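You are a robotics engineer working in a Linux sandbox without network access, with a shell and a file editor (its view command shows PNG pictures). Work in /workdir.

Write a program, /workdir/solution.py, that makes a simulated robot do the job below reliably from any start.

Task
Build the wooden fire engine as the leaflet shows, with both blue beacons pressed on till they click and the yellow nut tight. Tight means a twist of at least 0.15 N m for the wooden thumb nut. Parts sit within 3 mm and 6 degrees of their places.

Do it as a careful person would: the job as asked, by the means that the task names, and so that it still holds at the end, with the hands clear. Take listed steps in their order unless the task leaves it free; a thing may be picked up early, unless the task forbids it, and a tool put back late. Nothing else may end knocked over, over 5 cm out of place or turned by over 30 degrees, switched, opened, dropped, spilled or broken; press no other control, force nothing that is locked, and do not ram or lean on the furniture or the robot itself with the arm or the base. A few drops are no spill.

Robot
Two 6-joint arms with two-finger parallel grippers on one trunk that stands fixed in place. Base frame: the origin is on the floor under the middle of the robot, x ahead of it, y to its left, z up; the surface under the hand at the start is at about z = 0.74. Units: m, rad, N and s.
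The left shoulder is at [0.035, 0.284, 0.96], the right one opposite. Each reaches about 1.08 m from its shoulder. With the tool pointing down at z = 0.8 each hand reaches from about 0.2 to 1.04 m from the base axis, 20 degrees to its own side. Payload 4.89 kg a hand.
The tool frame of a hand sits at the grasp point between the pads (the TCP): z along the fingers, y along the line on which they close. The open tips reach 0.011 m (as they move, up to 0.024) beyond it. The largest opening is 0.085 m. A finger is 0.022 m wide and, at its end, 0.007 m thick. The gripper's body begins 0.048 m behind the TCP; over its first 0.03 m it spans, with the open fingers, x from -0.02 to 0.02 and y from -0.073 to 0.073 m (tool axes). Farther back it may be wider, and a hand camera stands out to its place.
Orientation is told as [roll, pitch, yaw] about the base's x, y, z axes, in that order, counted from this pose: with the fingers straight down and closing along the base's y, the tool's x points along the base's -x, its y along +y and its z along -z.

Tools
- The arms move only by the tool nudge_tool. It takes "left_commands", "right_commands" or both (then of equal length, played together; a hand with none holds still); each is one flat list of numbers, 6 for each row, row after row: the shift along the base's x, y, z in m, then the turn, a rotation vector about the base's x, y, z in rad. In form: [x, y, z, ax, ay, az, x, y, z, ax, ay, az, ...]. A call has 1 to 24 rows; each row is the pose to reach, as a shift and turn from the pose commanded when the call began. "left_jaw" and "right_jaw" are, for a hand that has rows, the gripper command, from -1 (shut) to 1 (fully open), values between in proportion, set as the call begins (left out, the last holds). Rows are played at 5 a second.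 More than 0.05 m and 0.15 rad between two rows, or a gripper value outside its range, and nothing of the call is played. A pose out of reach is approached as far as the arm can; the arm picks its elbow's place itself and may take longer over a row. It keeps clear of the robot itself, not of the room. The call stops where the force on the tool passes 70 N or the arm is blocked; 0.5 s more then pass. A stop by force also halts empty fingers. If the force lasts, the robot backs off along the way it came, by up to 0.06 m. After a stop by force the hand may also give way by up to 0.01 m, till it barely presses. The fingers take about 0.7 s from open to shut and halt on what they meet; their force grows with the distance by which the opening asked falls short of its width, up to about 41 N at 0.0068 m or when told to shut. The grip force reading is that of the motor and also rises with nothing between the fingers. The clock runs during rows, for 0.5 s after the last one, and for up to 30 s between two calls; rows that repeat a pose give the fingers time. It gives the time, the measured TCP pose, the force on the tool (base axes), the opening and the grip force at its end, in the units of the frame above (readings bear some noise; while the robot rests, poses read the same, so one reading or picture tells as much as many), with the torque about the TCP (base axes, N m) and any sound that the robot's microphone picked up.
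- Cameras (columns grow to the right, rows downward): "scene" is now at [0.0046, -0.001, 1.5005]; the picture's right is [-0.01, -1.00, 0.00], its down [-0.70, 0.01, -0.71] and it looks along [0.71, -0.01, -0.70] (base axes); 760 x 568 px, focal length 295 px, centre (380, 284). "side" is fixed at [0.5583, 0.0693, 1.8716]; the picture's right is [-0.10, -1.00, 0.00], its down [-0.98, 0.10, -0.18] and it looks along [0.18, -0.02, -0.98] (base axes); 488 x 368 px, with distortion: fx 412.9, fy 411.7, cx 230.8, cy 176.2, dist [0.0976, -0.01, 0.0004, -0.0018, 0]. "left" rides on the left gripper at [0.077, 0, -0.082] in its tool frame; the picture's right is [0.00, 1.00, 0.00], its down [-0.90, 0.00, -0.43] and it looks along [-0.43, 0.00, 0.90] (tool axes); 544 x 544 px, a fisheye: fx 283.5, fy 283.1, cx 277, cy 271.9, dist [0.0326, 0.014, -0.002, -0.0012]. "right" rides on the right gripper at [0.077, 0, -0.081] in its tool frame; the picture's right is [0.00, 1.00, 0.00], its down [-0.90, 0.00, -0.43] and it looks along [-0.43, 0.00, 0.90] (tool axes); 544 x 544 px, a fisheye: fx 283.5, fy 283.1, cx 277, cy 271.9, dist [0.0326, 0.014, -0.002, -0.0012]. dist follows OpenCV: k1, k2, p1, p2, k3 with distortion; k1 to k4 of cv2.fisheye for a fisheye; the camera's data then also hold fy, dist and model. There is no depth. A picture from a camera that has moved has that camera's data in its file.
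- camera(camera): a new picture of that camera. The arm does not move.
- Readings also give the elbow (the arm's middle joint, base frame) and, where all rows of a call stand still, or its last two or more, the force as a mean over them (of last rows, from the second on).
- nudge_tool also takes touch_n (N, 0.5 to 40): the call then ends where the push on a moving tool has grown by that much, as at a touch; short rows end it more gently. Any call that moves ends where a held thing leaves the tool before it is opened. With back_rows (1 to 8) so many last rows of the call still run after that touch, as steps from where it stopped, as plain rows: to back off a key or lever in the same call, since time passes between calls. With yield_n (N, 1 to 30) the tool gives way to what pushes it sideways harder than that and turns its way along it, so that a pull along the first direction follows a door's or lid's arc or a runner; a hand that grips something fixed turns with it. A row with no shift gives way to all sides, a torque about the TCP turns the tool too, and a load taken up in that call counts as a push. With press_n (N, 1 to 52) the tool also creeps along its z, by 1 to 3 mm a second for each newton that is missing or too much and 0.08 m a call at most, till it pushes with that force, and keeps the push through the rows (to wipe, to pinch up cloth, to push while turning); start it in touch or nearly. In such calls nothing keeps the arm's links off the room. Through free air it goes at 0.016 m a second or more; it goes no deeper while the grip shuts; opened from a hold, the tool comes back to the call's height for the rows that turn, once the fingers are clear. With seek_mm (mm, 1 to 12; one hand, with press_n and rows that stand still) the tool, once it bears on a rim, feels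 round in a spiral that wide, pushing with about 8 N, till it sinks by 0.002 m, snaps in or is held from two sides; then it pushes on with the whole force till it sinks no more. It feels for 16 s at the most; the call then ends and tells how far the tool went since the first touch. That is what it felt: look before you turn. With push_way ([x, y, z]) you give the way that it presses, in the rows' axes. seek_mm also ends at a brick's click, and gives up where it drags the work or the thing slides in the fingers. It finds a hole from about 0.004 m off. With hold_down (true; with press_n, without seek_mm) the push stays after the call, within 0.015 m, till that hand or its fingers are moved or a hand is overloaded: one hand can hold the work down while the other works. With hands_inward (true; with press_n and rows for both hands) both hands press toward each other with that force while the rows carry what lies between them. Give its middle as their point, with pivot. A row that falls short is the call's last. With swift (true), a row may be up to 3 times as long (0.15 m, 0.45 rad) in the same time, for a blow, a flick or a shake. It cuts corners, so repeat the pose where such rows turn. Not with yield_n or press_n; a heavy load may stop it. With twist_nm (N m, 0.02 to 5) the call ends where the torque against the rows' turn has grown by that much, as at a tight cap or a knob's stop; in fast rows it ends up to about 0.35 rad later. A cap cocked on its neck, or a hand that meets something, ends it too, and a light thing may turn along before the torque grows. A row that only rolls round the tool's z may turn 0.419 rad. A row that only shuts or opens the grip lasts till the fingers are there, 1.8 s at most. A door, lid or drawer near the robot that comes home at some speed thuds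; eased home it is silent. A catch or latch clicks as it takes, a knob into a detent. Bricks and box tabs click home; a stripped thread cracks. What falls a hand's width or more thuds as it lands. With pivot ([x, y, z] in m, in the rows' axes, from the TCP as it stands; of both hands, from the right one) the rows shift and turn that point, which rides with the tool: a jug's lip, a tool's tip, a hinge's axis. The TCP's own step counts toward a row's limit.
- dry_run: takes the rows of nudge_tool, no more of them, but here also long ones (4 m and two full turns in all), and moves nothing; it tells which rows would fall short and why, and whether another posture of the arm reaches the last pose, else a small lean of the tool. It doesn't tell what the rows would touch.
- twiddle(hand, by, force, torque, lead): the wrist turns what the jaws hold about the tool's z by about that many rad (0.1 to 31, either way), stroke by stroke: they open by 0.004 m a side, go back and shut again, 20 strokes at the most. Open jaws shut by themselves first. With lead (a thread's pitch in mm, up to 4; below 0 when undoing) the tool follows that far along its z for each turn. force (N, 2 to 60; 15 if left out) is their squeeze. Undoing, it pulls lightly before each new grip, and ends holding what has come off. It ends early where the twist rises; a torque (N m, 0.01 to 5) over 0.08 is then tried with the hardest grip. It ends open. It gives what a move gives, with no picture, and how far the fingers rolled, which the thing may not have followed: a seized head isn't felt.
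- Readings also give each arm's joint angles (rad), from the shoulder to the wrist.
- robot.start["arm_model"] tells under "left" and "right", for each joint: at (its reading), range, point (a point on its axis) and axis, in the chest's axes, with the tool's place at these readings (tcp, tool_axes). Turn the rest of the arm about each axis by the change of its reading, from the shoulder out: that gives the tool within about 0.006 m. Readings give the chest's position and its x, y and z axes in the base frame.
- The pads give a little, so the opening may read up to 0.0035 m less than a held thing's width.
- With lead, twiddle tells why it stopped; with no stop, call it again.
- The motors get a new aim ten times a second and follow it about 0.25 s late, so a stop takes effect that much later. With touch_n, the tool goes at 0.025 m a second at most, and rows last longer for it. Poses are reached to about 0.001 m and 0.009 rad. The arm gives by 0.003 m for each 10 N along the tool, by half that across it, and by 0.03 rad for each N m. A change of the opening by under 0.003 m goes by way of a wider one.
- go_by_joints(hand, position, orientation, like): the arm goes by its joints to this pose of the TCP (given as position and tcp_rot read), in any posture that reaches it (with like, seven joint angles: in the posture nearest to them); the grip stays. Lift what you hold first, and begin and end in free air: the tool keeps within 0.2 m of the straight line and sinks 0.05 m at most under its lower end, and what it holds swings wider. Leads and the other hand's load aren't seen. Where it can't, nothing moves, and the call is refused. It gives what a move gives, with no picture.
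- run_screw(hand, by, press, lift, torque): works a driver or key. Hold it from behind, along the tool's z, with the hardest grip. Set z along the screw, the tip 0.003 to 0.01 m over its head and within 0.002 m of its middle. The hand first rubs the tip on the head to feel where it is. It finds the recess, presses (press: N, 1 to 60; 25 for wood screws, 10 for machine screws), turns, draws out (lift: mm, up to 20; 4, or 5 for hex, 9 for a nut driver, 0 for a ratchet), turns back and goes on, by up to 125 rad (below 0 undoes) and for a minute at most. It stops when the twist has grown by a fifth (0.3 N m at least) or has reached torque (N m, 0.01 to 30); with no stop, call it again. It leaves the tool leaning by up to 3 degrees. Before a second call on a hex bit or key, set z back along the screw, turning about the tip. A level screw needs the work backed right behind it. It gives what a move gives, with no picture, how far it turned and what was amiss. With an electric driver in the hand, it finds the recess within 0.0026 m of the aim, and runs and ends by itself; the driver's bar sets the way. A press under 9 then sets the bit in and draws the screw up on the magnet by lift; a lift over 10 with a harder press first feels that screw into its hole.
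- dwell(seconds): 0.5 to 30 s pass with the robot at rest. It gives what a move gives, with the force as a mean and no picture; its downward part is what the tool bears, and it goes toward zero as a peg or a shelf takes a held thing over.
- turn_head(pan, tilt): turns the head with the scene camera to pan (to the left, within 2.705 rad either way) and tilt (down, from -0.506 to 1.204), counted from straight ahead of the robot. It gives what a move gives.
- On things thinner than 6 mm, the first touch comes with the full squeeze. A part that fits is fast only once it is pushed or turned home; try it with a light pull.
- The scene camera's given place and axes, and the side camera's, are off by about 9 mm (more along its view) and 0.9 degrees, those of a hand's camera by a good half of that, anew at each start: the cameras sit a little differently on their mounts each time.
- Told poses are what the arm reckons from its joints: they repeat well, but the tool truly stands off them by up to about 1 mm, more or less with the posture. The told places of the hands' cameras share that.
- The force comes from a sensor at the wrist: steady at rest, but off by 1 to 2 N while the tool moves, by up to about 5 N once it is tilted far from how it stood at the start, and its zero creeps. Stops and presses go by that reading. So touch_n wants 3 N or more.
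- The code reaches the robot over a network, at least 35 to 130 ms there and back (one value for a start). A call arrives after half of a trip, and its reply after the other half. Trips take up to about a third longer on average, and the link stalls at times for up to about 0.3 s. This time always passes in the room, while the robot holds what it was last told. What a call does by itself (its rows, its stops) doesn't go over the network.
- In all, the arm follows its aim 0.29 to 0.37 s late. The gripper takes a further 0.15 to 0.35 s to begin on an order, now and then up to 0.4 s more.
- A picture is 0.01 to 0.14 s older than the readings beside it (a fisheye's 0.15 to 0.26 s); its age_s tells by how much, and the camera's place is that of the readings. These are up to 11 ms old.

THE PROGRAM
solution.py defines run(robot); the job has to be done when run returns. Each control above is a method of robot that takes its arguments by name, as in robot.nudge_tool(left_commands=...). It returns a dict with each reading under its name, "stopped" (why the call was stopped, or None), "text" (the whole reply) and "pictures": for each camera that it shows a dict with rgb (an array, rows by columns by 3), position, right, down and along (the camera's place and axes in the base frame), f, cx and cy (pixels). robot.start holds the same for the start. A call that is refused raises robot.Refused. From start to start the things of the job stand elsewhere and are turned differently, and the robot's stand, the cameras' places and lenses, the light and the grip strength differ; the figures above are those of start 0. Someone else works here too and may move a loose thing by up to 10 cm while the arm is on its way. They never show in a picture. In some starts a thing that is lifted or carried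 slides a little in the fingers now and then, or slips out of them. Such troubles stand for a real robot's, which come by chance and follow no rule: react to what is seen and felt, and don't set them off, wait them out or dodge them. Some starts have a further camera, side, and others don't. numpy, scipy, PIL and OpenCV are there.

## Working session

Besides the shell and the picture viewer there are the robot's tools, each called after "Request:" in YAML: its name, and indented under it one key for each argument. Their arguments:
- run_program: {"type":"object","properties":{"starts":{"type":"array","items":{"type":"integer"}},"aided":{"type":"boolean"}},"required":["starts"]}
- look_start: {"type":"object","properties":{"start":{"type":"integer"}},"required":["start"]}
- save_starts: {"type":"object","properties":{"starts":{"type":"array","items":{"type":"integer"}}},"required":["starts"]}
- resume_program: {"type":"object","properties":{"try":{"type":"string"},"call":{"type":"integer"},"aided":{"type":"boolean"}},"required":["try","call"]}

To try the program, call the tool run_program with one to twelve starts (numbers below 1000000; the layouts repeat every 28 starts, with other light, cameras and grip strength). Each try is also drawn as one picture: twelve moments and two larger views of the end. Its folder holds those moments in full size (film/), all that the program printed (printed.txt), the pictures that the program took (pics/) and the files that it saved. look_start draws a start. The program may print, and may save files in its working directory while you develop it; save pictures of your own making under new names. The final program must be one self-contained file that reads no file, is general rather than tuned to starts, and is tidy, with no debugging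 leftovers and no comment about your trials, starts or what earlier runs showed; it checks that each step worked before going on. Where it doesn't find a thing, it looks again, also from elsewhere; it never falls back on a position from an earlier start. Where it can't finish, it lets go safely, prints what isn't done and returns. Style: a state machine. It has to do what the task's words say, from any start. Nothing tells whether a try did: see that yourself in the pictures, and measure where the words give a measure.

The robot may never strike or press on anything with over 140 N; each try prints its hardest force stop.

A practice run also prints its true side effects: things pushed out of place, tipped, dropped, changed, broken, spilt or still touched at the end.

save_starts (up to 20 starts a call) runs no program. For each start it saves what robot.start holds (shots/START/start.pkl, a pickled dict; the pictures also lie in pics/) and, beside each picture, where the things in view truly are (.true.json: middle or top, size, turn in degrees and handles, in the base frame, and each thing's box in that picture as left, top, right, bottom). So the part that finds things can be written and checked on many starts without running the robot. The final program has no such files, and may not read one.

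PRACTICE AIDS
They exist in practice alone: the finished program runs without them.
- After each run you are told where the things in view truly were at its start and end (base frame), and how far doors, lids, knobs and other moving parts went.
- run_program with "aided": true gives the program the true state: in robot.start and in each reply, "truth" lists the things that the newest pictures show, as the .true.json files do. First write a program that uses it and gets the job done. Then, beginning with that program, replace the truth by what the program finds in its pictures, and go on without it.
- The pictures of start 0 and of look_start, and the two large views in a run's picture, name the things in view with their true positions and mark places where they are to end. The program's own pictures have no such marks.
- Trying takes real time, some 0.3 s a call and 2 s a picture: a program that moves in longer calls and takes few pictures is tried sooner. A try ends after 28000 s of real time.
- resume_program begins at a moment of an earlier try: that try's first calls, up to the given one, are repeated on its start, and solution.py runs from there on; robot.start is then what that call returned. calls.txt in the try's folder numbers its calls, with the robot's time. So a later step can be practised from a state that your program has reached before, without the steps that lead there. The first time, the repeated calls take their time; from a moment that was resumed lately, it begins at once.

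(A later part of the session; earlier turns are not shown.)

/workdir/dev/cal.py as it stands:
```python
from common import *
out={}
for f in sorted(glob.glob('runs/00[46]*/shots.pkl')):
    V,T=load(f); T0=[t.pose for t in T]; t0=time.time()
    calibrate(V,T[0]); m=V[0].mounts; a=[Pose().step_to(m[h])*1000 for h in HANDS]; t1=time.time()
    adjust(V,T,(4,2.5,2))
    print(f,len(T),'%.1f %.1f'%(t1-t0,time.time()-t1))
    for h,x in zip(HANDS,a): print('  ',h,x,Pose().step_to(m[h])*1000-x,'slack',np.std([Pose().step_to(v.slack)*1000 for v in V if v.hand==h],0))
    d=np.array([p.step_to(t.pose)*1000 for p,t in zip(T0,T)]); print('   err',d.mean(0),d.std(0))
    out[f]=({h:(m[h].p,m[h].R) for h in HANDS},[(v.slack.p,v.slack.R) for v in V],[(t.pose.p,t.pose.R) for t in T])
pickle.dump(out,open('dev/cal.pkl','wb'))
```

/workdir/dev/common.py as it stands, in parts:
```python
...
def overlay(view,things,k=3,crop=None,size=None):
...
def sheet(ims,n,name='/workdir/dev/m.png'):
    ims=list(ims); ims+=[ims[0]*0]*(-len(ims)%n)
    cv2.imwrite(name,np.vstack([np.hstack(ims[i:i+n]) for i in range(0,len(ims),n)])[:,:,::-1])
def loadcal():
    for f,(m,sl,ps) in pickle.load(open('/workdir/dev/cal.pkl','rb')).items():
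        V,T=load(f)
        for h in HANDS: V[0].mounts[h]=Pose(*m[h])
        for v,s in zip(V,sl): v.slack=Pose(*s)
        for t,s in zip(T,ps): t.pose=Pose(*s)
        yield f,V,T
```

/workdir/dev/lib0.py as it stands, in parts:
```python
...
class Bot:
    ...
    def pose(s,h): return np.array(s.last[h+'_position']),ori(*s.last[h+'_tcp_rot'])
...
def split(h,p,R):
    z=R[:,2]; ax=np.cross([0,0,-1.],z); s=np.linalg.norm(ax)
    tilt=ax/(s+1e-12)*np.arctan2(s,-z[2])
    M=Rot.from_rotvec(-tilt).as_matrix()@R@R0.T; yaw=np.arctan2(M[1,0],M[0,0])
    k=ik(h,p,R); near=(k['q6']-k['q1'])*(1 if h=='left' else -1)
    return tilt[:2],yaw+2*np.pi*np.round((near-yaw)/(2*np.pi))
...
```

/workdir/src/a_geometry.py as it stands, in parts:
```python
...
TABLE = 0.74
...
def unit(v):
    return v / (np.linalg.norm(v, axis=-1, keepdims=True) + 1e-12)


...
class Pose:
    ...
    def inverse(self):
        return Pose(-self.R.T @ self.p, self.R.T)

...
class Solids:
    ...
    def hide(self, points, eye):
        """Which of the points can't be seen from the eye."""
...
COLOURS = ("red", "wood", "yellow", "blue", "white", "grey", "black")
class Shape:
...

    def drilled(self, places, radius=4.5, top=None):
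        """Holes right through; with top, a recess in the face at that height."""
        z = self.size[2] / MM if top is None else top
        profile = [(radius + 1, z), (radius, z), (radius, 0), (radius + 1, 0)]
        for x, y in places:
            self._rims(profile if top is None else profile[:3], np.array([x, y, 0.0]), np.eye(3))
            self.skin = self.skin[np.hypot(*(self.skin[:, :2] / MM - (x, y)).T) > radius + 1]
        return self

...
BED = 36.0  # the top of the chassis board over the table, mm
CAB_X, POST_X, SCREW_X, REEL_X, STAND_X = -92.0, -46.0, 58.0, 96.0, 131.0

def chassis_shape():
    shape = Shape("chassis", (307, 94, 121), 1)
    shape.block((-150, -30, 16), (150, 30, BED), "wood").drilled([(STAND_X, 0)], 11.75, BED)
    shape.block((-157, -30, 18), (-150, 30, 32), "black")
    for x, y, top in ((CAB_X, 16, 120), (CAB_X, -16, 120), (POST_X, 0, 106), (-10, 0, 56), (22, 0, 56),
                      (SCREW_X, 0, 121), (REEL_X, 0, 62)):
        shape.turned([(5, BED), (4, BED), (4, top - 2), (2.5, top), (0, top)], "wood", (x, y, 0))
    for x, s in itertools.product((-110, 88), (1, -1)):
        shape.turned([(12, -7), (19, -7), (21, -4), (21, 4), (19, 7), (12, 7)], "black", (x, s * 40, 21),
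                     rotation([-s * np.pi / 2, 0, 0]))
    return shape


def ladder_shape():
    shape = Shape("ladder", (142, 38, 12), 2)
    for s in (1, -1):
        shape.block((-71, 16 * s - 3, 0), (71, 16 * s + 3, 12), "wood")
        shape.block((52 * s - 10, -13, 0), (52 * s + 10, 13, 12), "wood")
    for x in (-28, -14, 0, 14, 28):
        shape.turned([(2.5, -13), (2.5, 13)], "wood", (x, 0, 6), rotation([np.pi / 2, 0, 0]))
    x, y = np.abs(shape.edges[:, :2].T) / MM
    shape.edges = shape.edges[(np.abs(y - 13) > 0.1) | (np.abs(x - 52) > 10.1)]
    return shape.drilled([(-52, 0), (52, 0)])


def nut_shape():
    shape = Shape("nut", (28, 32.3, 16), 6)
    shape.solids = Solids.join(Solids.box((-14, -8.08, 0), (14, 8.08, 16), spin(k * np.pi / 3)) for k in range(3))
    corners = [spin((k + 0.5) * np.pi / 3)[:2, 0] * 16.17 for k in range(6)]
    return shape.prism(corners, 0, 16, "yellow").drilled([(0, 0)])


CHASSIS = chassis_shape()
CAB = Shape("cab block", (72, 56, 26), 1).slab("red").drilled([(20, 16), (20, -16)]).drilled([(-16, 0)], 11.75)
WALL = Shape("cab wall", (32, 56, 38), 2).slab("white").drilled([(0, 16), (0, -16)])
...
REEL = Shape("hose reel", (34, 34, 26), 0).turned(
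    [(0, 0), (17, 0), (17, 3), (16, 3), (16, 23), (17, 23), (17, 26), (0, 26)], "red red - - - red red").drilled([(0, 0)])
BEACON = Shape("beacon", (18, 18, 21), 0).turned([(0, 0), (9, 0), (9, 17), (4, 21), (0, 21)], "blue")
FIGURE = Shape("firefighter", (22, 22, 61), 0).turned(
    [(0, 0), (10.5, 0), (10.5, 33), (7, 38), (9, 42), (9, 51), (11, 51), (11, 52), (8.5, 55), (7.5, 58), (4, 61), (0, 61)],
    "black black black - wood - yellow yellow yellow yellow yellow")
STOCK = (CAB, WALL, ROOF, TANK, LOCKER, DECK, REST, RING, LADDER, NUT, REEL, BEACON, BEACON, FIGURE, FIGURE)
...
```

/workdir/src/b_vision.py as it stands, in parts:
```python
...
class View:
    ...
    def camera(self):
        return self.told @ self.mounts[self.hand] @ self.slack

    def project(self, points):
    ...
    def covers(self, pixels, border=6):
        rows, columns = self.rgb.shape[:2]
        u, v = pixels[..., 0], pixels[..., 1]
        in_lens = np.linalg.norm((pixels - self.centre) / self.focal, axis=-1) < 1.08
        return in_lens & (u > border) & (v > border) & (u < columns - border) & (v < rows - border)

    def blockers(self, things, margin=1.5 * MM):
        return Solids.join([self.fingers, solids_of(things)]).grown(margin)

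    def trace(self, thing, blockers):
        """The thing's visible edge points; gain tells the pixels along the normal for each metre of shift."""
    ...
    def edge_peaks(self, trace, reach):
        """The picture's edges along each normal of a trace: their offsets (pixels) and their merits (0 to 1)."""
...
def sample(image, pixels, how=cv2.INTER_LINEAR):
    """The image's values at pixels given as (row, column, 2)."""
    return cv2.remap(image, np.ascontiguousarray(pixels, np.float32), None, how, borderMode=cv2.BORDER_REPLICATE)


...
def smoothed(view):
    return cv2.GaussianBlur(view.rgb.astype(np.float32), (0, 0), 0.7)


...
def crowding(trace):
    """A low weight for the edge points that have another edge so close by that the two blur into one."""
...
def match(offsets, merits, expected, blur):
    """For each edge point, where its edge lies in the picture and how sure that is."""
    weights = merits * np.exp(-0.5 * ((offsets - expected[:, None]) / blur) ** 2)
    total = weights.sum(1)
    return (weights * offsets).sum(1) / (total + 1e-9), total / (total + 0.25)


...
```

```bash
cd /workdir; cat > dev/resid.py <<'E'
from common import *
want=sys.argv[1:]
D={}; ims={}
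for f,V,T in loadcal():
    for v in V:
        for t in T:
            d=np.linalg.norm(t.pose.p-v.camera.p)
            if t.shape.name.split()[-1] not in want or d>0.36: continue
            tr=v.trace(t,v.blockers([o for o in T if o is not t]))
            if len(tr.points)<10: continue
            ims.setdefault(t.shape.name,[]).append((len(tr.points)/d**2,v,T,t))
            o,m=v.edge_peaks(tr,4); tg,w=match(o,m,np.zeros(len(o)),2.0); w*=crowding(tr)>0.5
            D.setdefault(t.shape,[]).append(np.c_[t.pose.inverse()(tr.points)*1000,tr.gain@t.pose.R/1000,tg,w,tr.features])
for s,A in D.items():
    A=np.vstack(A); print(s.name)
    for f in np.unique(A[:,8]):
        a=A[A[:,8]==f]; e=s.edges[s.edges[:,13]==f]
        if a[:,7].sum()<25: continue
        if len(e): c=e[:,:3].mean(0)*1000; kind='line' if np.ptp(e[:,3:6],axis=0).max()<1e-6 else 'circ'; ax=unit(np.cross(e[0,3:6],e[1,3:6])) if kind=='circ' else e[0,3:6]
        else: l=s.limbs[s.limbs[:,8]==f]; c=l[:,:3].mean(0)*1000; kind='limb'; ax=l[0,3:6]
        J=a[:,3:6]; rad=a[:,:3]-c; rad-=np.outer(rad@ax,ax)
        if kind!='line': J=np.c_[J,(unit(rad)*J).sum(1)]
        w=a[:,7].copy()
        for _ in range(8):
            x=np.linalg.solve((J.T*w)@J+0.3*np.eye(J.shape[1]),(J.T*w)@a[:,6]); r=J@x-a[:,6]; w=a[:,7]/(1+(r/0.4)**2)
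        print('  ',kind,np.round(c,1),'r%.1f'%np.linalg.norm(rad,axis=1).mean(),x,'n%d w%.2f mad%.2f'%(len(a),a[:,7].mean(),np.median(np.abs(r[a[:,7]>0.3]))))
out=[]
for n,L in ims.items():
    L.sort(key=lambda x:-x[0])
    for _,v,T,t in L[:6:3]: out.append(overlay(v,T,5 if n!='chassis' else 2,(t.middle,t.shape.size.max()*(0.7 if n!='chassis' else .5)),800 if n=='chassis' else 400))
sheet(out,2 if 'chassis' in want else 4)
E
python3 dev/resid.py chassis
```

```text
chassis
   line [ -0. -30.  36.] r0.0 [ 0.    0.31 -0.43] n7249 w0.62 mad0.19
   line [ -0. -30.  16.] r0.0 [-0.    0.06  0.31] n2788 w0.67 mad0.25
   line [150. -30.  26.] r0.0 [ 0.37  0.65 -0.  ] n234 w0.60 mad0.22
   line [150.  -0.  36.] r0.0 [ 0.3   0.   -0.23] n1387 w0.70 mad0.20
   line [150.  -0.  16.] r0.0 [-0.49  0.   -2.42] n240 w0.68 mad0.23
   line [150.  30.  26.] r0.0 [0.5  0.37 0.  ] n140 w0.32 mad0.74
   line [ 0. 30. 36.] r0.0 [ 0.   -0.78 -1.26] n6800 w0.37 mad1.36
   line [ 0. 30. 16.] r0.0 [0.   0.15 0.16] n1868 w0.04 mad0.20
   line [-150.   30.   26.] r0.0 [-1.1  -1.48 -0.  ] n92 w0.30 mad0.29
   line [-150.    0.   36.] r0.0 [-0.26 -0.   -1.26] n1264 w0.34 mad0.18
   line [-150.    0.   16.] r0.0 [-0.43  0.   -0.04] n40 w0.82 mad0.11
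   line [-150.  -30.   26.] r0.0 [-0.18  0.36 -0.  ] n233 w0.41 mad0.19
   circ [131.  -0.  36.] r11.8 [ 0.25 -1.05 -0.31 -0.23] n2292 w0.73 mad0.21
   line [-153.5  -30.    32. ] r0.0 [-0.   -0.63  0.61] n123 w0.32 mad0.30
   line [-150.  -30.   25.] r0.0 [-0.3   0.43  0.  ] n191 w0.46 mad0.16
   line [-150.   -0.   32.] r0.0 [-0.38  0.   -0.15] n421 w0.34 mad0.09
   line [-150.   -0.   18.] r0.0 [-0.45  0.    0.03] n81 w0.79 mad0.06
   line [-157.   30.   25.] r0.0 [ 0.22 -0.97 -0.  ] n100 w0.34 mad0.37
   line [-157.    0.   32.] r0.0 [-0.32 -0.   -1.3 ] n1277 w0.39 mad0.22
   line [-157.    0.   18.] r0.0 [ 0.39  0.   -0.92] n240 w0.24 mad0.30
   line [-157.  -30.   25.] r0.0 [-0.71 -0.11  0.  ] n165 w0.39 mad0.19
   circ [-92.  16.  36.] r4.0 [ 0.11 -1.14 -0.63 -0.28] n390 w0.58 mad0.19
   circ [-92.  16. 118.] r4.0 [-0.13  0.45  0.55 -0.17] n204 w0.34 mad0.34
   circ [-92.  16. 120.] r2.5 [ 0.1   0.56 -0.18  0.39] n191 w0.55 mad0.27
   limb [-92.  16.  77.] r4.0 [ 0.06 -0.08 -0.   -0.19] n3632 w0.66 mad0.33
   limb [-92.  16. 119.] r3.2 [-0.05  0.74  0.12  0.16] n103 w0.25 mad0.19
   circ [-92. -16.  36.] r4.0 [ 0.14 -1.18 -0.34 -0.44] n408 w0.59 mad0.23
   circ [-92. -16. 118.] r4.0 [ 0.12  0.5   0.95 -0.13] n247 w0.43 mad0.43
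   circ [-92. -16. 120.] r2.5 [ 0.1   0.49 -0.05  0.96] n170 w0.49 mad0.31
   limb [-92. -16.  77.] r4.0 [ 0.06 -0.1  -0.   -0.27] n3825 w0.70 mad0.37
   circ [-46.   0.  36.] r4.0 [-0.59 -1.09 -0.57 -0.41] n443 w0.60 mad0.22
   circ [-46.   0. 104.] r4.0 [-0.08  0.01  1.06  0.16] n240 w0.28 mad0.39
   circ [-46.   0. 106.] r2.5 [-0.49  0.04 -0.66  1.62] n190 w0.45 mad0.46
   limb [-46.   0.  70.] r4.0 [-0.44 -0.4  -0.   -0.25] n3372 w0.69 mad0.32
   circ [-10.   0.  36.] r4.0 [-0.32 -1.24 -0.42 -0.45] n398 w0.66 mad0.20
   circ [-10.   0.  54.] r4.0 [-0.26 -0.78  1.35 -0.27] n335 w0.36 mad0.50
   circ [-10.   0.  56.] r2.5 [-0.4  -0.44  0.54  0.4 ] n97 w0.29 mad0.32
   limb [-10.   0.  45.] r4.0 [-0.15 -0.91 -0.   -0.2 ] n804 w0.57 mad0.19
   circ [22.  0. 36.] r4.0 [-0.14 -1.21 -0.39 -0.5 ] n407 w0.62 mad0.17
   circ [22.  0. 54.] r4.0 [-0.3  -0.92  1.    0.15] n323 w0.33 mad0.47
   circ [22.  0. 56.] r2.5 [ 0.3  -0.19  0.03  0.2 ] n113 w0.29 mad0.62
   limb [22.  0. 45.] r4.0 [-0.05 -0.9   0.   -0.2 ] n823 w0.58 mad0.21
   circ [58.  0. 36.] r4.0 [ 0.08 -1.14 -0.42 -0.53] n447 w0.58 mad0.19
   circ [ 58.   0. 119.] r4.0 [ 0.03  0.28 -1.39 -0.42] n226 w0.34 mad0.35
   circ [ 58.   0. 121.] r2.5 [-0.19  0.47 -1.54 -0.51] n199 w0.42 mad0.36
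   limb [58.   0.  77.5] r4.0 [-0.09 -0.28 -0.   -0.22] n4110 w0.68 mad0.37
   circ [96.  0. 36.] r4.0 [ 0.23 -1.19 -0.29 -0.45] n380 w0.59 mad0.20
   circ [96.  0. 60.] r4.0 [ 0.1  -0.52  2.67  0.01] n303 w0.41 mad0.56
   circ [96.  0. 62.] r2.5 [-0.11  0.89 -0.19  0.42] n102 w0.49 mad0.61
   limb [96.  0. 48.] r4.0 [ 0.18 -0.84 -0.   -0.28] n1001 w0.51 mad0.25
   circ [-110.   33.   21.] r19.0 [ 0.55 -1.11 -0.32  0.44] n614 w0.11 mad0.61
   circ [-110.   44.   21.] r21.0 [ 0.17 -1.32 -0.69 -0.61] n197 w0.29 mad0.24
   circ [-110.   47.   21.] r19.0 [-1.03 -0.77 -0.69 -2.79] n1471 w0.43 mad0.90
   limb [-110.    34.5   21. ] r20.0 [ 0.24 -0.69  0.06  1.03] n69 w0.42 mad0.39
   limb [-110.   40.   21.] r21.0 [ 0.24  0.   -0.45  0.45] n301 w0.42 mad0.33
   circ [-110.  -33.   21.] r19.0 [ 0.18 -0.22  0.79  0.9 ] n1259 w0.18 mad0.37
   circ [-110.  -36.   21.] r21.0 [0.2  0.92 0.24 0.07] n169 w0.27 mad0.33
   circ [-110.  -44.   21.] r21.0 [ 0.24 -0.05  1.06  0.23] n165 w0.23 mad0.21
   circ [-110.  -47.   21.] r19.0 [-0.17  1.47 -0.48  1.06] n1680 w0.68 mad0.27
   limb [-110.   -34.5   21. ] r20.0 [0.24 0.32 1.44 0.48] n125 w0.25 mad0.21
   limb [-110.  -40.   21.] r21.0 [0.19 0.   1.16 0.53] n426 w0.47 mad0.22
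   limb [-110.   -45.5   21. ] r20.0 [ 0.14  0.   -0.07 -0.  ] n141 w0.21 mad0.27
   circ [88. 33. 21.] r19.0 [ 0.63 -0.06  1.32  1.28] n625 w0.07 mad0.31
   circ [88. 44. 21.] r21.0 [-0.6  -2.    0.01 -0.52] n273 w0.28 mad0.21
   circ [88. 47. 21.] r19.0 [ 0.26 -0.69 -0.93 -2.3 ] n1562 w0.47 mad0.79
   limb [88. 40. 21.] r21.0 [-0.87 -0.    0.29  0.3 ] n347 w0.40 mad0.26
   circ [ 88. -33.  21.] r19.0 [-0.46 -0.19  0.55  1.14] n1256 w0.19 mad0.35
   circ [ 88. -36.  21.] r21.0 [-0.48  0.71  0.96  0.28] n179 w0.25 mad0.28
   circ [ 88. -44.  21.] r21.0 [-0.64 -0.14  0.98  0.13] n187 w0.23 mad0.17
   circ [ 88. -47.  21.] r19.0 [-0.62  1.47 -0.2   0.9 ] n1792 w0.67 mad0.23
   limb [ 88.  -34.5  21. ] r20.0 [-0.45  0.35  1.6   0.52] n127 w0.24 mad0.31
   limb [ 88. -40.  21.] r21.0 [-0.78  0.    1.8   0.35] n435 w0.46 mad0.22
   limb [ 88.  -45.5  21. ] r20.0 [-0.51  0.17  0.68 -0.26] n148 w0.18 mad0.18
```

View /workdir/dev/m.png

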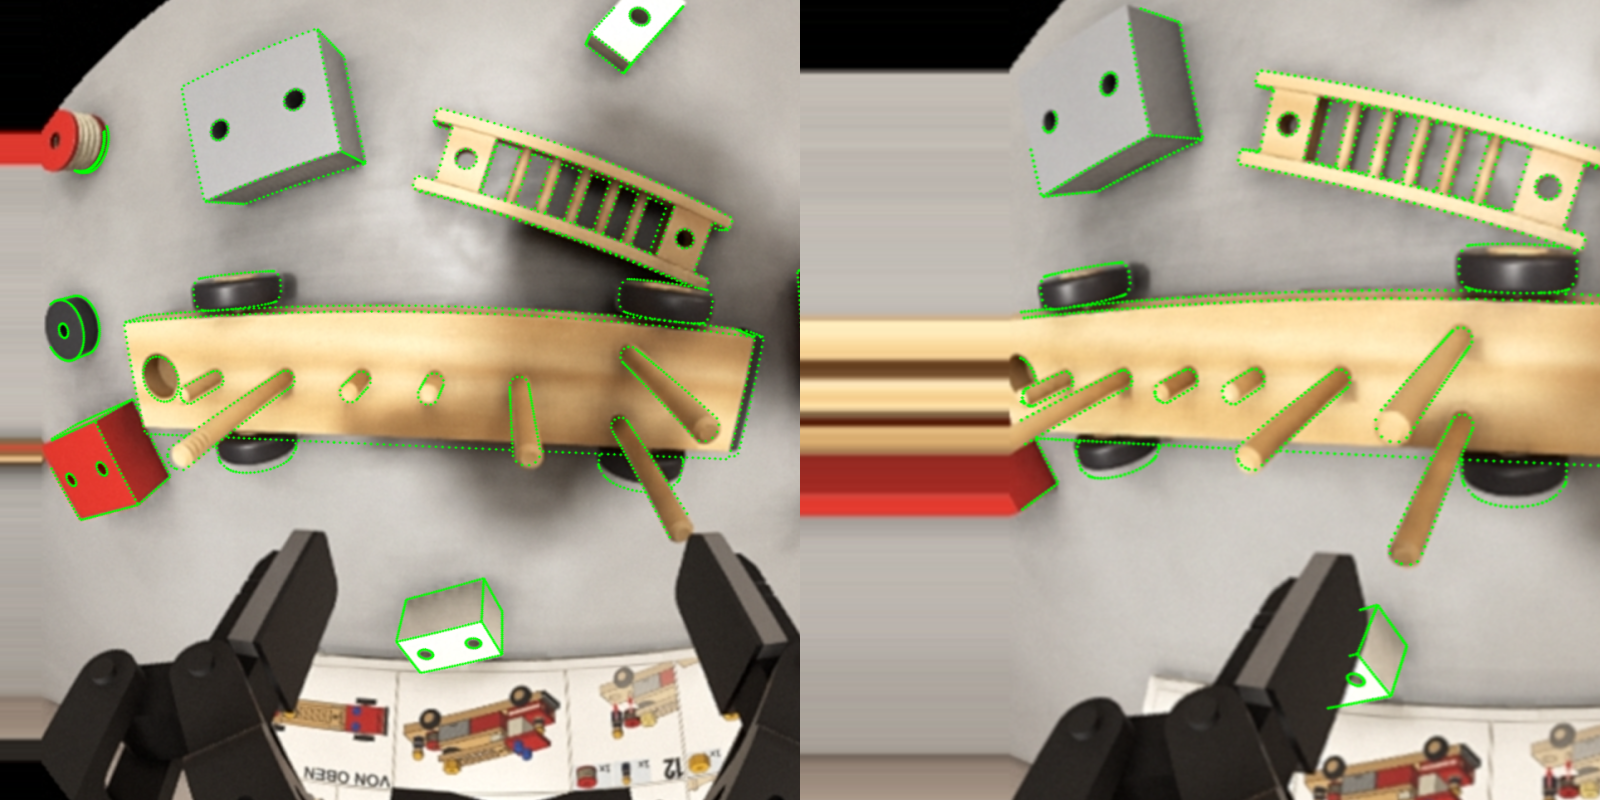

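```bash
cd /workdir; python3 - <<'E'
s=open('src/a_geometry.py').read()
s=s.replace("(-150, -30, 16), (150, 30, BED)","(-150, -28, 16), (150, 28, BED)")
s=s.replace("(POST_X, 0, 106), (-10, 0, 56), (22, 0, 56)","(POST_X, 0, 107), (-10, 0, 57), (22, 0, 57)").replace("(SCREW_X, 0, 121), (REEL_X, 0, 62)","(SCREW_X, 0, 119), (REEL_X, 0, 65)").replace("16, 120)","16, 121)")
s=s.replace("[(12, -7), (19, -7), (21, -4), (21, 4), (19, 7), (12, 7)], \"black\", (x, s * 40, 21)","[(12, -6), (20, -6), (22, -4), (22, 4), (20, 6), (12, 6)], \"black\", (x, s * 38, 22)")
open('src/a_geometry.py','w').write(s)
E
export OMP_NUM_THREADS=1; python3 dev/cal.py | tail -12; python3 dev/resid.py chassis
```

```text
runs/006_start51/shots.pkl 16 1.4 1.2
   left [ 0.38 -0.12  8.17 -2.3   1.12  4.32] [ 0.16  0.27 -0.08  0.86 -0.13 -1.33] slack [0.34 0.27 0.13 0.54 0.8  0.39]
   right [-10.61  -2.63  -3.91   0.79  -0.9   11.69] [ 0.3   0.52 -0.71  0.79 -0.95 -1.52] slack [0.26 0.25 0.13 0.58 0.63 0.39]
   err [-0.47 -0.8  -0.01 -0.15 -0.23 -0.65] [0.62 0.9  0.27 0.46 0.9  4.78]
runs/006_start52/shots.pkl 16 1.5 1.2
   left [-0.    1.93  4.12 -3.96  0.5  -4.1 ] [ 0.25  0.39 -0.2   0.91 -0.59  0.69] slack [0.28 0.25 0.1  0.75 0.87 0.34]
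   right [ 0.05 -3.87 10.23  0.24  1.63 -1.54] [ 0.22  0.78 -0.53  2.67 -1.44 -0.  ] slack [0.25 0.22 0.29 0.79 0.65 0.4 ]
   err [ 0.35 -1.36 -0.03 -0.24  0.18  2.26] [0.8  1.01 0.27 0.51 1.07 3.21]
runs/006_start55/shots.pkl 16 1.4 1.3
   left [-0.9   0.58  3.56  3.27 -7.13  9.5 ] [ 0.4   0.43  0.09  1.11 -0.97 -0.05] slack [0.32 0.16 0.14 0.26 0.73 0.44]
   right [ -5.97   1.86 -10.4   -7.78   2.69  -0.42] [ 0.38  0.02 -0.07  0.31 -1.44  0.19] slack [0.29 0.24 0.19 0.59 0.91 0.29]
   err [ 1.34  0.    0.02  0.04 -0.17  1.35] [0.4  0.88 0.25 0.56 0.66 4.45]
chassis
   line [ -0. -28.  36.] r0.0 [-0.   -0.2  -0.39] n7249 w0.64 mad0.15
   line [ -0. -28.  16.] r0.0 [-0.   -0.01  0.35] n2858 w0.71 mad0.25
   line [150. -28.  26.] r0.0 [0.19 0.29 0.  ] n231 w0.62 mad0.21
   line [150.   0.  36.] r0.0 [ 0.25  0.   -0.04] n1314 w0.74 mad0.12
   line [150.   0.  16.] r0.0 [-0.43 -0.   -1.74] n228 w0.70 mad0.20
   line [150.  28.  26.] r0.0 [-0.04 -0.18  0.  ] n140 w0.39 mad0.23
   line [ 0. 28. 36.] r0.0 [ 0.    0.2  -0.34] n6779 w0.53 mad0.18
   line [ 0. 28. 16.] r0.0 [0.   0.1  1.73] n1888 w0.08 mad0.21
   line [-150.   -0.   36.] r0.0 [-0.29  0.   -1.07] n1196 w0.34 mad0.14
   circ [131.  -0.  36.] r11.8 [ 0.19  0.06 -0.08 -0.2 ] n2246 w0.77 mad0.14
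   line [-153.5  -30.    32. ] r0.0 [-0.    0.38 -0.36] n132 w0.38 mad0.26
   line [-153.5  -30.    18. ] r0.0 [-0.    0.52  0.84] n70 w0.43 mad0.13
   line [-150.  -30.   25.] r0.0 [-0.33  0.95  0.  ] n244 w0.13 mad0.20
   line [-150.   -0.   32.] r0.0 [-0.38 -0.    0.08] n476 w0.31 mad0.07
   line [-150.   -0.   18.] r0.0 [-0.48  0.    0.59] n152 w0.64 mad0.08
   line [-153.5   30.    32. ] r0.0 [ 0.   -0.23 -0.99] n124 w0.28 mad0.13
   line [-157.   30.   25.] r0.0 [-0.01 -0.24  0.  ] n102 w0.35 mad0.13
   line [-157.    0.   32.] r0.0 [-0.31 -0.   -0.59] n1277 w0.39 mad0.18
   line [-157.    0.   18.] r0.0 [ 0.4  -0.   -0.78] n240 w0.21 mad0.27
   line [-157.  -30.   25.] r0.0 [-0.06  0.54  0.  ] n165 w0.39 mad0.13
   circ [-92.  16.  36.] r4.0 [ 0.14  0.16  0.21 -0.25] n390 w0.61 mad0.13
   circ [-92.  16. 119.] r4.0 [-0.05  0.04  0.91 -0.3 ] n202 w0.35 mad0.29
   circ [-92.  16. 121.] r2.5 [0.4  0.26 0.05 0.15] n194 w0.56 mad0.27
   limb [-92.   16.   77.5] r4.0 [ 0.18  0.07 -0.   -0.23] n3728 w0.65 mad0.17
   circ [-92. -16.  36.] r4.0 [ 0.17  0.06  0.03 -0.28] n414 w0.60 mad0.15
   circ [-92. -16. 119.] r4.0 [ 0.09  0.01  0.82 -0.21] n242 w0.47 mad0.21
   circ [-92. -16. 121.] r2.5 [0.49 0.08 0.16 0.02] n176 w0.48 mad0.31
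   limb [-92.  -16.   77.5] r4.0 [ 0.19  0.05 -0.   -0.27] n3967 w0.69 mad0.21
   circ [-46.   0.  36.] r4.0 [-0.55  0.06 -0.06 -0.38] n445 w0.66 mad0.13
   circ [-46.   0. 105.] r4.0 [-0.4  -0.07  1.25 -0.04] n238 w0.31 mad0.37
   circ [-46.   0. 107.] r2.5 [-0.42 -0.34 -0.33  1.25] n191 w0.47 mad0.36
   limb [-46.    0.   70.5] r4.0 [-0.44  0.03  0.   -0.26] n3375 w0.67 mad0.14
   circ [-10.   0.  36.] r4.0 [-0.35 -0.01 -0.01 -0.4 ] n397 w0.71 mad0.12
   circ [-10.   0.  55.] r4.0 [-0.45 -0.01  0.6  -0.04] n328 w0.39 mad0.29
   circ [-10.   0.  57.] r2.5 [-0.27 -0.28  0.29  0.75] n117 w0.38 mad0.20
   limb [-10.    0.   45.5] r4.0 [-0.22  0.09  0.   -0.21] n814 w0.61 mad0.16
   circ [22.  0. 36.] r4.0 [-0.19  0.04  0.05 -0.45] n420 w0.68 mad0.13
   circ [22.  0. 55.] r4.0 [-0.25 -0.08  1.14  0.08] n319 w0.32 mad0.33
   circ [22.  0. 57.] r2.5 [-0.19 -0.2  -0.03  0.6 ] n121 w0.28 mad0.44
   limb [22.   0.  45.5] r4.0 [-0.13  0.06 -0.   -0.22] n832 w0.60 mad0.16
   circ [58.  0. 36.] r4.0 [ 0.03  0.05 -0.04 -0.5 ] n449 w0.63 mad0.12
   circ [ 58.   0. 117.] r4.0 [ 0.11 -0.16  0.05 -0.06] n224 w0.37 mad0.25
   circ [ 58.   0. 119.] r2.5 [-0.04  0.19 -0.15  0.19] n199 w0.54 mad0.18
   limb [58.   0.  76.5] r4.0 [-0.08 -0.07 -0.   -0.26] n3969 w0.70 mad0.17
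   circ [96.  0. 36.] r4.0 [ 0.18  0.02  0.04 -0.39] n382 w0.64 mad0.12
   circ [96.  0. 63.] r4.0 [-0.01  0.04  1.43 -0.17] n295 w0.44 mad0.31
   circ [96.  0. 65.] r2.5 [-0.11  0.31  0.61  0.42] n106 w0.46 mad0.34
   limb [96.   0.  49.5] r4.0 [ 0.11 -0.02 -0.   -0.29] n1080 w0.53 mad0.21
   circ [-110.   32.   22.] r20.0 [ 0.8  -0.45  0.05 -0.77] n676 w0.30 mad0.82
   circ [-110.   34.   22.] r22.0 [ 0.13  0.05  0.15 -0.39] n97 w0.32 mad0.16
   circ [-110.   42.   22.] r22.0 [ 0.28  0.48 -0.06 -0.59] n382 w0.46 mad0.13
   circ [-110.   44.   22.] r20.0 [ 0.12 -0.16  0.17 -0.22] n1348 w0.69 mad0.16
   limb [-110.   33.   22.] r21.0 [-0.03 -0.01 -0.25  0.01] n74 w0.38 mad0.25
   limb [-110.   38.   22.] r22.0 [ 0.21 -0.   -0.01 -0.43] n293 w0.54 mad0.21
   limb [-110.   43.   22.] r21.0 [ 0.16 -0.28  0.64 -0.28] n132 w0.30 mad0.25
   circ [-110.  -32.   22.] r20.0 [0.18 0.11 0.22 0.25] n1283 w0.30 mad0.35
   circ [-110.  -34.   22.] r22.0 [ 0.25  0.94  0.55 -0.91] n305 w0.26 mad0.25
   circ [-110.  -42.   22.] r22.0 [ 0.16 -0.17 -0.26 -0.54] n300 w0.24 mad0.16
   circ [-110.  -44.   22.] r20.0 [0.02 0.42 0.05 0.07] n1705 w0.68 mad0.20
   limb [-110.  -33.   22.] r21.0 [0.34 0.07 0.05 0.07] n124 w0.22 mad0.22
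   limb [-110.  -38.   22.] r22.0 [ 0.18  0.   -0.07 -0.45] n426 w0.40 mad0.22
   limb [-110.  -43.   22.] r21.0 [ 0.17  0.2  -0.2  -0.2 ] n141 w0.22 mad0.16
   circ [88. 32. 22.] r20.0 [-0.85 -0.96 -0.37 -0.95] n684 w0.28 mad0.70
   circ [88. 42. 22.] r22.0 [-0.87  0.28  0.16 -0.6 ] n488 w0.43 mad0.13
   circ [88. 44. 22.] r20.0 [-0.86 -0.25  0.   -0.  ] n1445 w0.70 mad0.14
   limb [88. 38. 22.] r22.0 [-0.82 -0.    0.14 -0.41] n335 w0.46 mad0.24
   limb [88. 43. 22.] r21.0 [-0.64 -0.33  0.57 -0.33] n137 w0.29 mad0.31
   circ [ 88. -32.  22.] r20.0 [-0.74  0.29  0.09  0.04] n1299 w0.33 mad0.43
   circ [ 88. -34.  22.] r22.0 [-0.69  0.96  0.46 -0.73] n329 w0.30 mad0.35
   circ [ 88. -42.  22.] r22.0 [-0.86 -0.26 -0.22 -0.62] n312 w0.20 mad0.22
   circ [ 88. -44.  22.] r20.0 [-1.02  0.37  0.11 -0.01] n1790 w0.67 mad0.20
   limb [ 88. -38.  22.] r22.0 [-0.9   0.    0.3  -0.53] n442 w0.44 mad0.17
   limb [ 88. -43.  22.] r21.0 [-0.77  0.25 -0.15 -0.25] n150 w0.23 mad0.16
```

```bash
cd /workdir; python3 - <<'E'
s=open('src/a_geometry.py').read()
s=s.replace("(POST_X, 0, 107), (-10, 0, 57), (22, 0, 57)","(POST_X, 0, 108), (-10.5, 0, 58), (21.6, 0, 58)").replace("(REEL_X, 0, 65)","(REEL_X, 0, 66)")
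s=s.replace("-92.0, -46.0, 58.0, 96.0","-92.0, -46.5, 57.6, 96.0").replace("(-110, 88)","(-110, 87)")
s=s.replace("[(5, BED), (4, BED), (4, top - 2), (2.5, top), (0, top)]","[(5, BED), (3.75, BED), (3.75, top - 1.5), (2.5, top), (0, top)]")
s=s.replace("[(12, -6), (20, -6), (22, -4), (22, 4), (20, 6), (12, 6)]","[(12, -5.7), (20, -5.7), (21.5, -4), (21.5, 4), (20, 5.7), (12, 5.7)]").replace("11.75, BED","11.55, BED")
open('src/a_geometry.py','w').write(s)
s=open('dev/resid.py').read()
s=s.replace("        print('  ',kind","        if (kind!='line' or (np.abs(x).max()>0.35 and a[:,7].sum()>60)) and a[:,7].mean()>0.3: print('  ',kind")
open('dev/resid.py','w').write(s)
E
export OMP_NUM_THREADS=1; python3 dev/cal.py >/dev/null; python3 dev/resid.py block wall roof tank locker board rest ring ladder nut reel beacon firefighter; python3 dev/resid.py ladder reel beacon firefighter >/dev/null
```

```text
cab block
   line [  0. -28.  26.] r0.0 [-0.   -0.11 -0.37] n991 w0.69 mad0.17
   line [  0. -28.   0.] r0.0 [-0.    0.97 -0.89] n493 w0.60 mad0.19
   line [-0. 28.  0.] r0.0 [ 0.   -0.13  0.44] n485 w0.50 mad0.33
   line [-36.  28.  13.] r0.0 [ 0.36 -0.11  0.  ] n194 w0.48 mad0.15
   line [-36.   0.   0.] r0.0 [0.47 0.   0.15] n408 w0.61 mad0.20
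   circ [20. 16. 26.] r4.5 [ 0.02  0.06  0.09 -0.16] n546 w0.79 mad0.16
   circ [ 20. -16.  26.] r4.5 [ 0.06 -0.06  0.12 -0.2 ] n539 w0.79 mad0.16
   circ [-16.   0.  26.] r11.8 [-0.06 -0.    0.09 -0.13] n1500 w0.79 mad0.16
ladder rest
   line [ -0. -22.   0.] r0.0 [-0.   -0.16  0.65] n312 w0.47 mad0.23
   line [11. -0.  0.] r0.0 [0.25 0.   0.54] n491 w0.46 mad0.25
   circ [-0.  0. 14.] r4.5 [ 0.    0.01  0.01 -0.29] n924 w0.80 mad0.12
ladder
   line [ 0. 13.  0.] r0.0 [-0.    0.86 -0.6 ] n676 w0.31 mad0.31
   line [-0. 19. 12.] r0.0 [ 0.    0.06 -0.57] n2271 w0.63 mad0.17
   line [-0. 19.  0.] r0.0 [-0.   -1.11 -1.02] n902 w0.38 mad0.29
   line [62. -0. 12.] r0.0 [ 0.25  0.   -0.41] n455 w0.65 mad0.15
   line [62. -0.  0.] r0.0 [-0.72  0.   -0.98] n171 w0.42 mad0.29
   line [42.  0. 12.] r0.0 [ 0.13 -0.   -0.36] n459 w0.66 mad0.14
   line [42.  0.  0.] r0.0 [ 0.47  0.   -0.01] n177 w0.43 mad0.19
   line [  0. -19.  12.] r0.0 [-0.    0.02 -0.42] n2355 w0.57 mad0.15
   line [  0. -19.   0.] r0.0 [ 0.    0.74 -0.7 ] n1257 w0.38 mad0.22
   line [ -0. -13.   0.] r0.0 [-0.   -0.43  0.33] n525 w0.38 mad0.25
   line [-42.  -0.  12.] r0.0 [-0.03 -0.   -0.47] n417 w0.65 mad0.13
   line [-42.  -0.   0.] r0.0 [-0.77 -0.   -0.92] n253 w0.47 mad0.28
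   line [-62.   0.  12.] r0.0 [-0.24  0.   -0.44] n406 w0.72 mad0.13
   limb [-28.   0.   6.] r2.5 [-0.04  0.    0.23 -0.54] n835 w0.74 mad0.37
   limb [-14.   0.   6.] r2.5 [-0.01  0.    0.15 -0.55] n878 w0.76 mad0.39
   limb [0. 0. 6.] r2.5 [ 0.02  0.    0.17 -0.46] n902 w0.78 mad0.36
   limb [14.  0.  6.] r2.5 [ 0.01  0.    0.23 -0.46] n910 w0.78 mad0.36
   limb [28.  0.  6.] r2.5 [ 0.1   0.    0.25 -0.52] n899 w0.76 mad0.34
   circ [-52.  -0.  12.] r4.5 [-0.16 -0.01 -0.18 -0.29] n623 w0.79 mad0.18
   circ [52. -0. 12.] r4.5 [ 0.21  0.06 -0.12 -0.28] n663 w0.80 mad0.16
beacon
   circ [-0.  0.  0.] r9.0 [ 0.02 -0.    0.03 -0.47] n1531 w0.65 mad0.18
   circ [-0.  0. 17.] r9.0 [-0.01 -0.02 -0.28 -0.43] n1629 w0.66 mad0.15
nut
   line [ 7.  12.1  0. ] r0.0 [-0.05 -0.08  0.57] n178 w0.46 mad0.21
   line [-14.   0.  16.] r0.0 [ 0.12 -0.   -0.36] n356 w0.62 mad0.13
   line [ -7.  -12.1  16. ] r0.0 [ 0.04  0.06 -0.4 ] n353 w0.66 mad0.15
   line [ -7.  -12.1   0. ] r0.0 [0.05 0.08 0.57] n166 w0.48 mad0.21
   line [  7.  -12.1   0. ] r0.0 [-0.12  0.2   0.35] n213 w0.44 mad0.16
   line [14. -0. 16.] r0.0 [-0.11  0.   -0.36] n356 w0.60 mad0.15
   line [14. -0.  0.] r0.0 [-0.11 -0.    0.49] n219 w0.49 mad0.15
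   circ [-0.  0. 16.] r4.5 [-0.01 -0.04  0.02 -0.5 ] n874 w0.79 mad0.14
firefighter
   circ [-0.  0.  0.] r10.5 [ 0.04  0.07  0.47 -0.11] n1774 w0.62 mad0.22
   limb [ 0.   0.  16.5] r10.5 [ 0.02  0.01 -0.   -0.06] n1900 w0.38 mad0.25
cab roof
   line [ 0. 28.  0.] r0.0 [0.   0.05 0.47] n347 w0.49 mad0.12
   line [-34.   0.  11.] r0.0 [-0.26 -0.   -0.53] n529 w0.58 mad0.12
   line [-34.   0.   0.] r0.0 [ 0.73  0.   -0.42] n282 w0.43 mad0.23
locker
   line [  0. -28.   0.] r0.0 [ 0.   -0.1   0.61] n301 w0.61 mad0.28
   line [33. -0.  0.] r0.0 [0.01 0.   0.43] n441 w0.63 mad0.15
   line [ 0. 28. 36.] r0.0 [-0.   -0.08 -0.37] n1010 w0.62 mad0.19
   line [ 0. 28.  0.] r0.0 [-0.   -0.08  0.45] n615 w0.63 mad0.31
   circ [18.  0. 36.] r4.5 [ 0.06 -0.01  0.13 -0.24] n641 w0.80 mad0.17
   circ [-18.   0.  36.] r4.5 [-0.04 -0.03  0.09 -0.25] n602 w0.80 mad0.17
cab wall
   circ [-0. 16. 38.] r4.5 [ 0.03  0.04  0.19 -0.28] n437 w0.79 mad0.13
   circ [ -0. -16.  38.] r4.5 [ 0.04 -0.03  0.15 -0.3 ] n457 w0.80 mad0.12
hose reel
   circ [-0. -0. 26.] r17.0 [-0.   -0.02 -0.16 -0.03] n4049 w0.38 mad0.12
   circ [-0.  0. 26.] r4.5 [ 0.02 -0.02  0.32 -0.24] n1053 w0.79 mad0.21
water tank
   line [  0. -28.  36.] r0.0 [ 0.   -0.15 -0.37] n792 w0.78 mad0.14
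   line [  0. -28.   0.] r0.0 [-0.    0.86  0.1 ] n156 w0.78 mad0.15
   line [33. -0.  0.] r0.0 [ 0.11 -0.    0.78] n285 w0.66 mad0.14
   line [ 0. 28.  0.] r0.0 [-0.   -0.91 -0.08] n726 w0.68 mad0.18
   line [-33.   0.   0.] r0.0 [0.01 0.   0.74] n360 w0.60 mad0.13
   circ [18.  0. 36.] r4.5 [ 0.05 -0.01  0.17 -0.32] n526 w0.79 mad0.15
   circ [-18.   0.  36.] r4.5 [-0.04  0.01  0.16 -0.33] n528 w0.79 mad0.16
turntable ring
   circ [-0. -0.  0.] r19.0 [ 0.    0.08  0.56 -0.17] n1678 w0.44 mad0.16
   circ [-0. -0. 14.] r19.0 [ 0.01 -0.01 -0.32 -0.03] n3759 w0.57 mad0.14
   circ [-0.  0. 14.] r4.5 [ 0.04 -0.07 -0.03 -0.26] n918 w0.77 mad0.23
deck board
   line [-0. 28.  0.] r0.0 [-0.   -0.49  0.07] n405 w0.40 mad0.28
   circ [52. -0. 10.] r4.5 [ 0.04  0.07  0.05 -0.33] n286 w0.79 mad0.18
   circ [-52.  -0.  10.] r4.5 [-0.1   0.07  0.01 -0.33] n297 w0.80 mad0.15
```

View /workdir/dev/m.png

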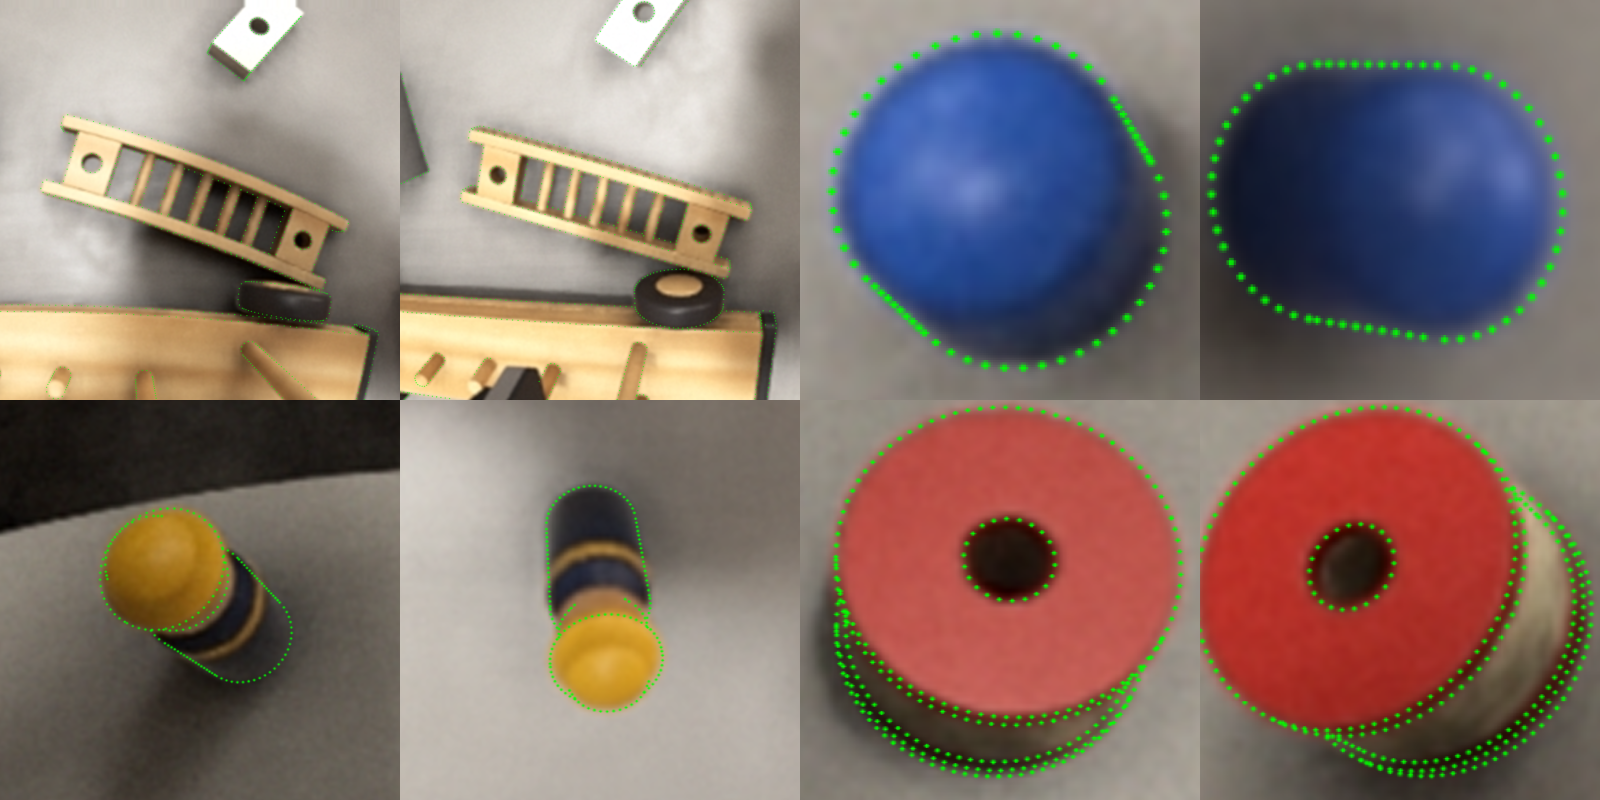

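```bash
cd /workdir; python3 - <<'E'
s=open('src/a_geometry.py').read()
s=s.replace("radius=4.5","radius=4.25").replace("[(2.5, -13), (2.5, 13)]","[(2, -13), (2, 13)]").replace('"yellow").drilled([(0, 0)])','"yellow").drilled([(0, 0)], 4)').replace("0)], 11.75)","0)], 11.6)")
s=s.replace("[(0, 0), (9, 0), (9, 17), (4, 21), (0, 21)]","[(0, 0), (8.6, 0), (8.6, 17), (4, 21), (0, 21)]")
s=s.replace("(9, 51), (11, 51), (11, 52), (8.5, 55)","(9, 51), (11, 51), (8.5, 55)").replace("wood - yellow yellow yellow yellow yellow","wood - yellow yellow yellow yellow")
s=s.replace("(16, 3), (16, 23)","(15, 3), (15, 23)")
open('src/a_geometry.py','w').write(s)
E
cat > dev/t.py <<'E'
from common import *
D={c:[] for c in COLOURS+('table',)}
for f,V,T in loadcal():
    for v in V:
        g=np.stack(np.meshgrid(np.arange(.62,1,.01),np.arange(-.45,.45,.01),[TABLE]),-1).reshape(-1,3)
        g=g[v.covers(v.project(g))&(np.linalg.norm(g-v.camera.p,axis=1)<0.5)]; g=g[~v.blockers([],.003).hide(g,v.camera.p)]
        px=sample(smoothed(v),v.project(g)[None])[0]; ref=np.median(px/(px.mean(1,keepdims=True)+1),0); lv=np.percentile(px.mean(1),60)
        def feat(px):
            L=np.log(px/ref+10); return np.c_[L[:,0]-L[:,1],L[:,1]-L[:,2],px.mean(1)/lv]
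        D['table'].append(feat(px[~v.blockers(T,.003).hide(g,v.camera.p)]))
        for t in T:
            if np.linalg.norm(t.pose.p-v.camera.p)>0.5: continue
            P=t.pose(t.shape.skin[:,:3]); N=t.shape.skin[:,3:6]@t.pose.R.T
            k=(N[:,2]>0.5)&v.covers(v.project(P))&~v.blockers(T,-.0002).hide(P,v.camera.p)&~v.blockers([],.002).hide(P,v.camera.p)
            if k.sum()==0: continue
            F=feat(sample(smoothed(v),v.project(P[k])[None])[0])
            for i,c in enumerate(COLOURS): D[c].append(F[t.shape.skin[k,6]==i])
im=np.full((700,700,3),255,np.uint8)
for (c,A),col in zip(D.items(),[(255,0,0),(150,100,0),(220,220,0),(0,0,255),(255,0,255),(0,200,200),(0,0,0),(0,255,0)]):
    A=np.vstack(A); print(c,len(A),[np.percentile(A[:,k],[1,10,50,90,99]) for k in range(3)])
    for a in A[np.random.choice(len(A),1500)]: cv2.circle(im,(int(200+a[0]*250),int(450-a[1]*250)),1,col,-1)
sheet([im],1)
E
export OMP_NUM_THREADS=1; python3 dev/cal.py >/dev/null; python3 dev/t.py
```

```text
red 41768 [array([0.46, 0.68, 1.04, 1.24, 1.35]), array([-0.01,  0.03,  0.08,  0.14,  0.19]), array([0.32, 0.45, 0.62, 0.76, 0.93])]
wood 94823 [array([-0.  ,  0.07,  0.13,  0.2 ,  0.27]), array([0.15, 0.2 , 0.27, 0.35, 0.4 ]), array([0.54, 0.76, 1.07, 1.21, 1.29])]
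yellow 10170 [array([-0.02,  0.06,  0.14,  0.24,  0.3 ]), array([0.32, 0.49, 0.82, 1.14, 1.3 ]), array([0.51, 0.68, 0.95, 1.07, 1.16])]
blue 6171 [array([-0.57, -0.5 , -0.35, -0.17, -0.11]), array([-0.68, -0.64, -0.53, -0.34, -0.25]), array([0.31, 0.46, 0.7 , 0.87, 1.  ])]
white 14875 [array([-0.08, -0.03, -0.01,  0.02,  0.04]), array([-0.05, -0.03,  0.  ,  0.05,  0.07]), array([0.88, 1.07, 1.33, 1.5 , 1.62])]
grey 11222 [array([-0.03, -0.03, -0.02, -0.  ,  0.02]), array([-0.05, -0.04, -0.03, -0.01,  0.01]), array([0.5 , 0.62, 0.97, 1.08, 1.17])]
black 20635 [array([-0.04, -0.01,  0.02,  0.13,  0.22]), array([-0.21, -0.04, -0.01,  0.11,  0.6 ]), array([0.13, 0.21, 0.37, 0.62, 0.83])]
table 233618 [array([-0.02, -0.01, -0.  ,  0.01,  0.04]), array([-0.02, -0.01, -0.  ,  0.02,  0.04]), array([0.43, 0.66, 0.98, 1.1 , 1.19])]
```

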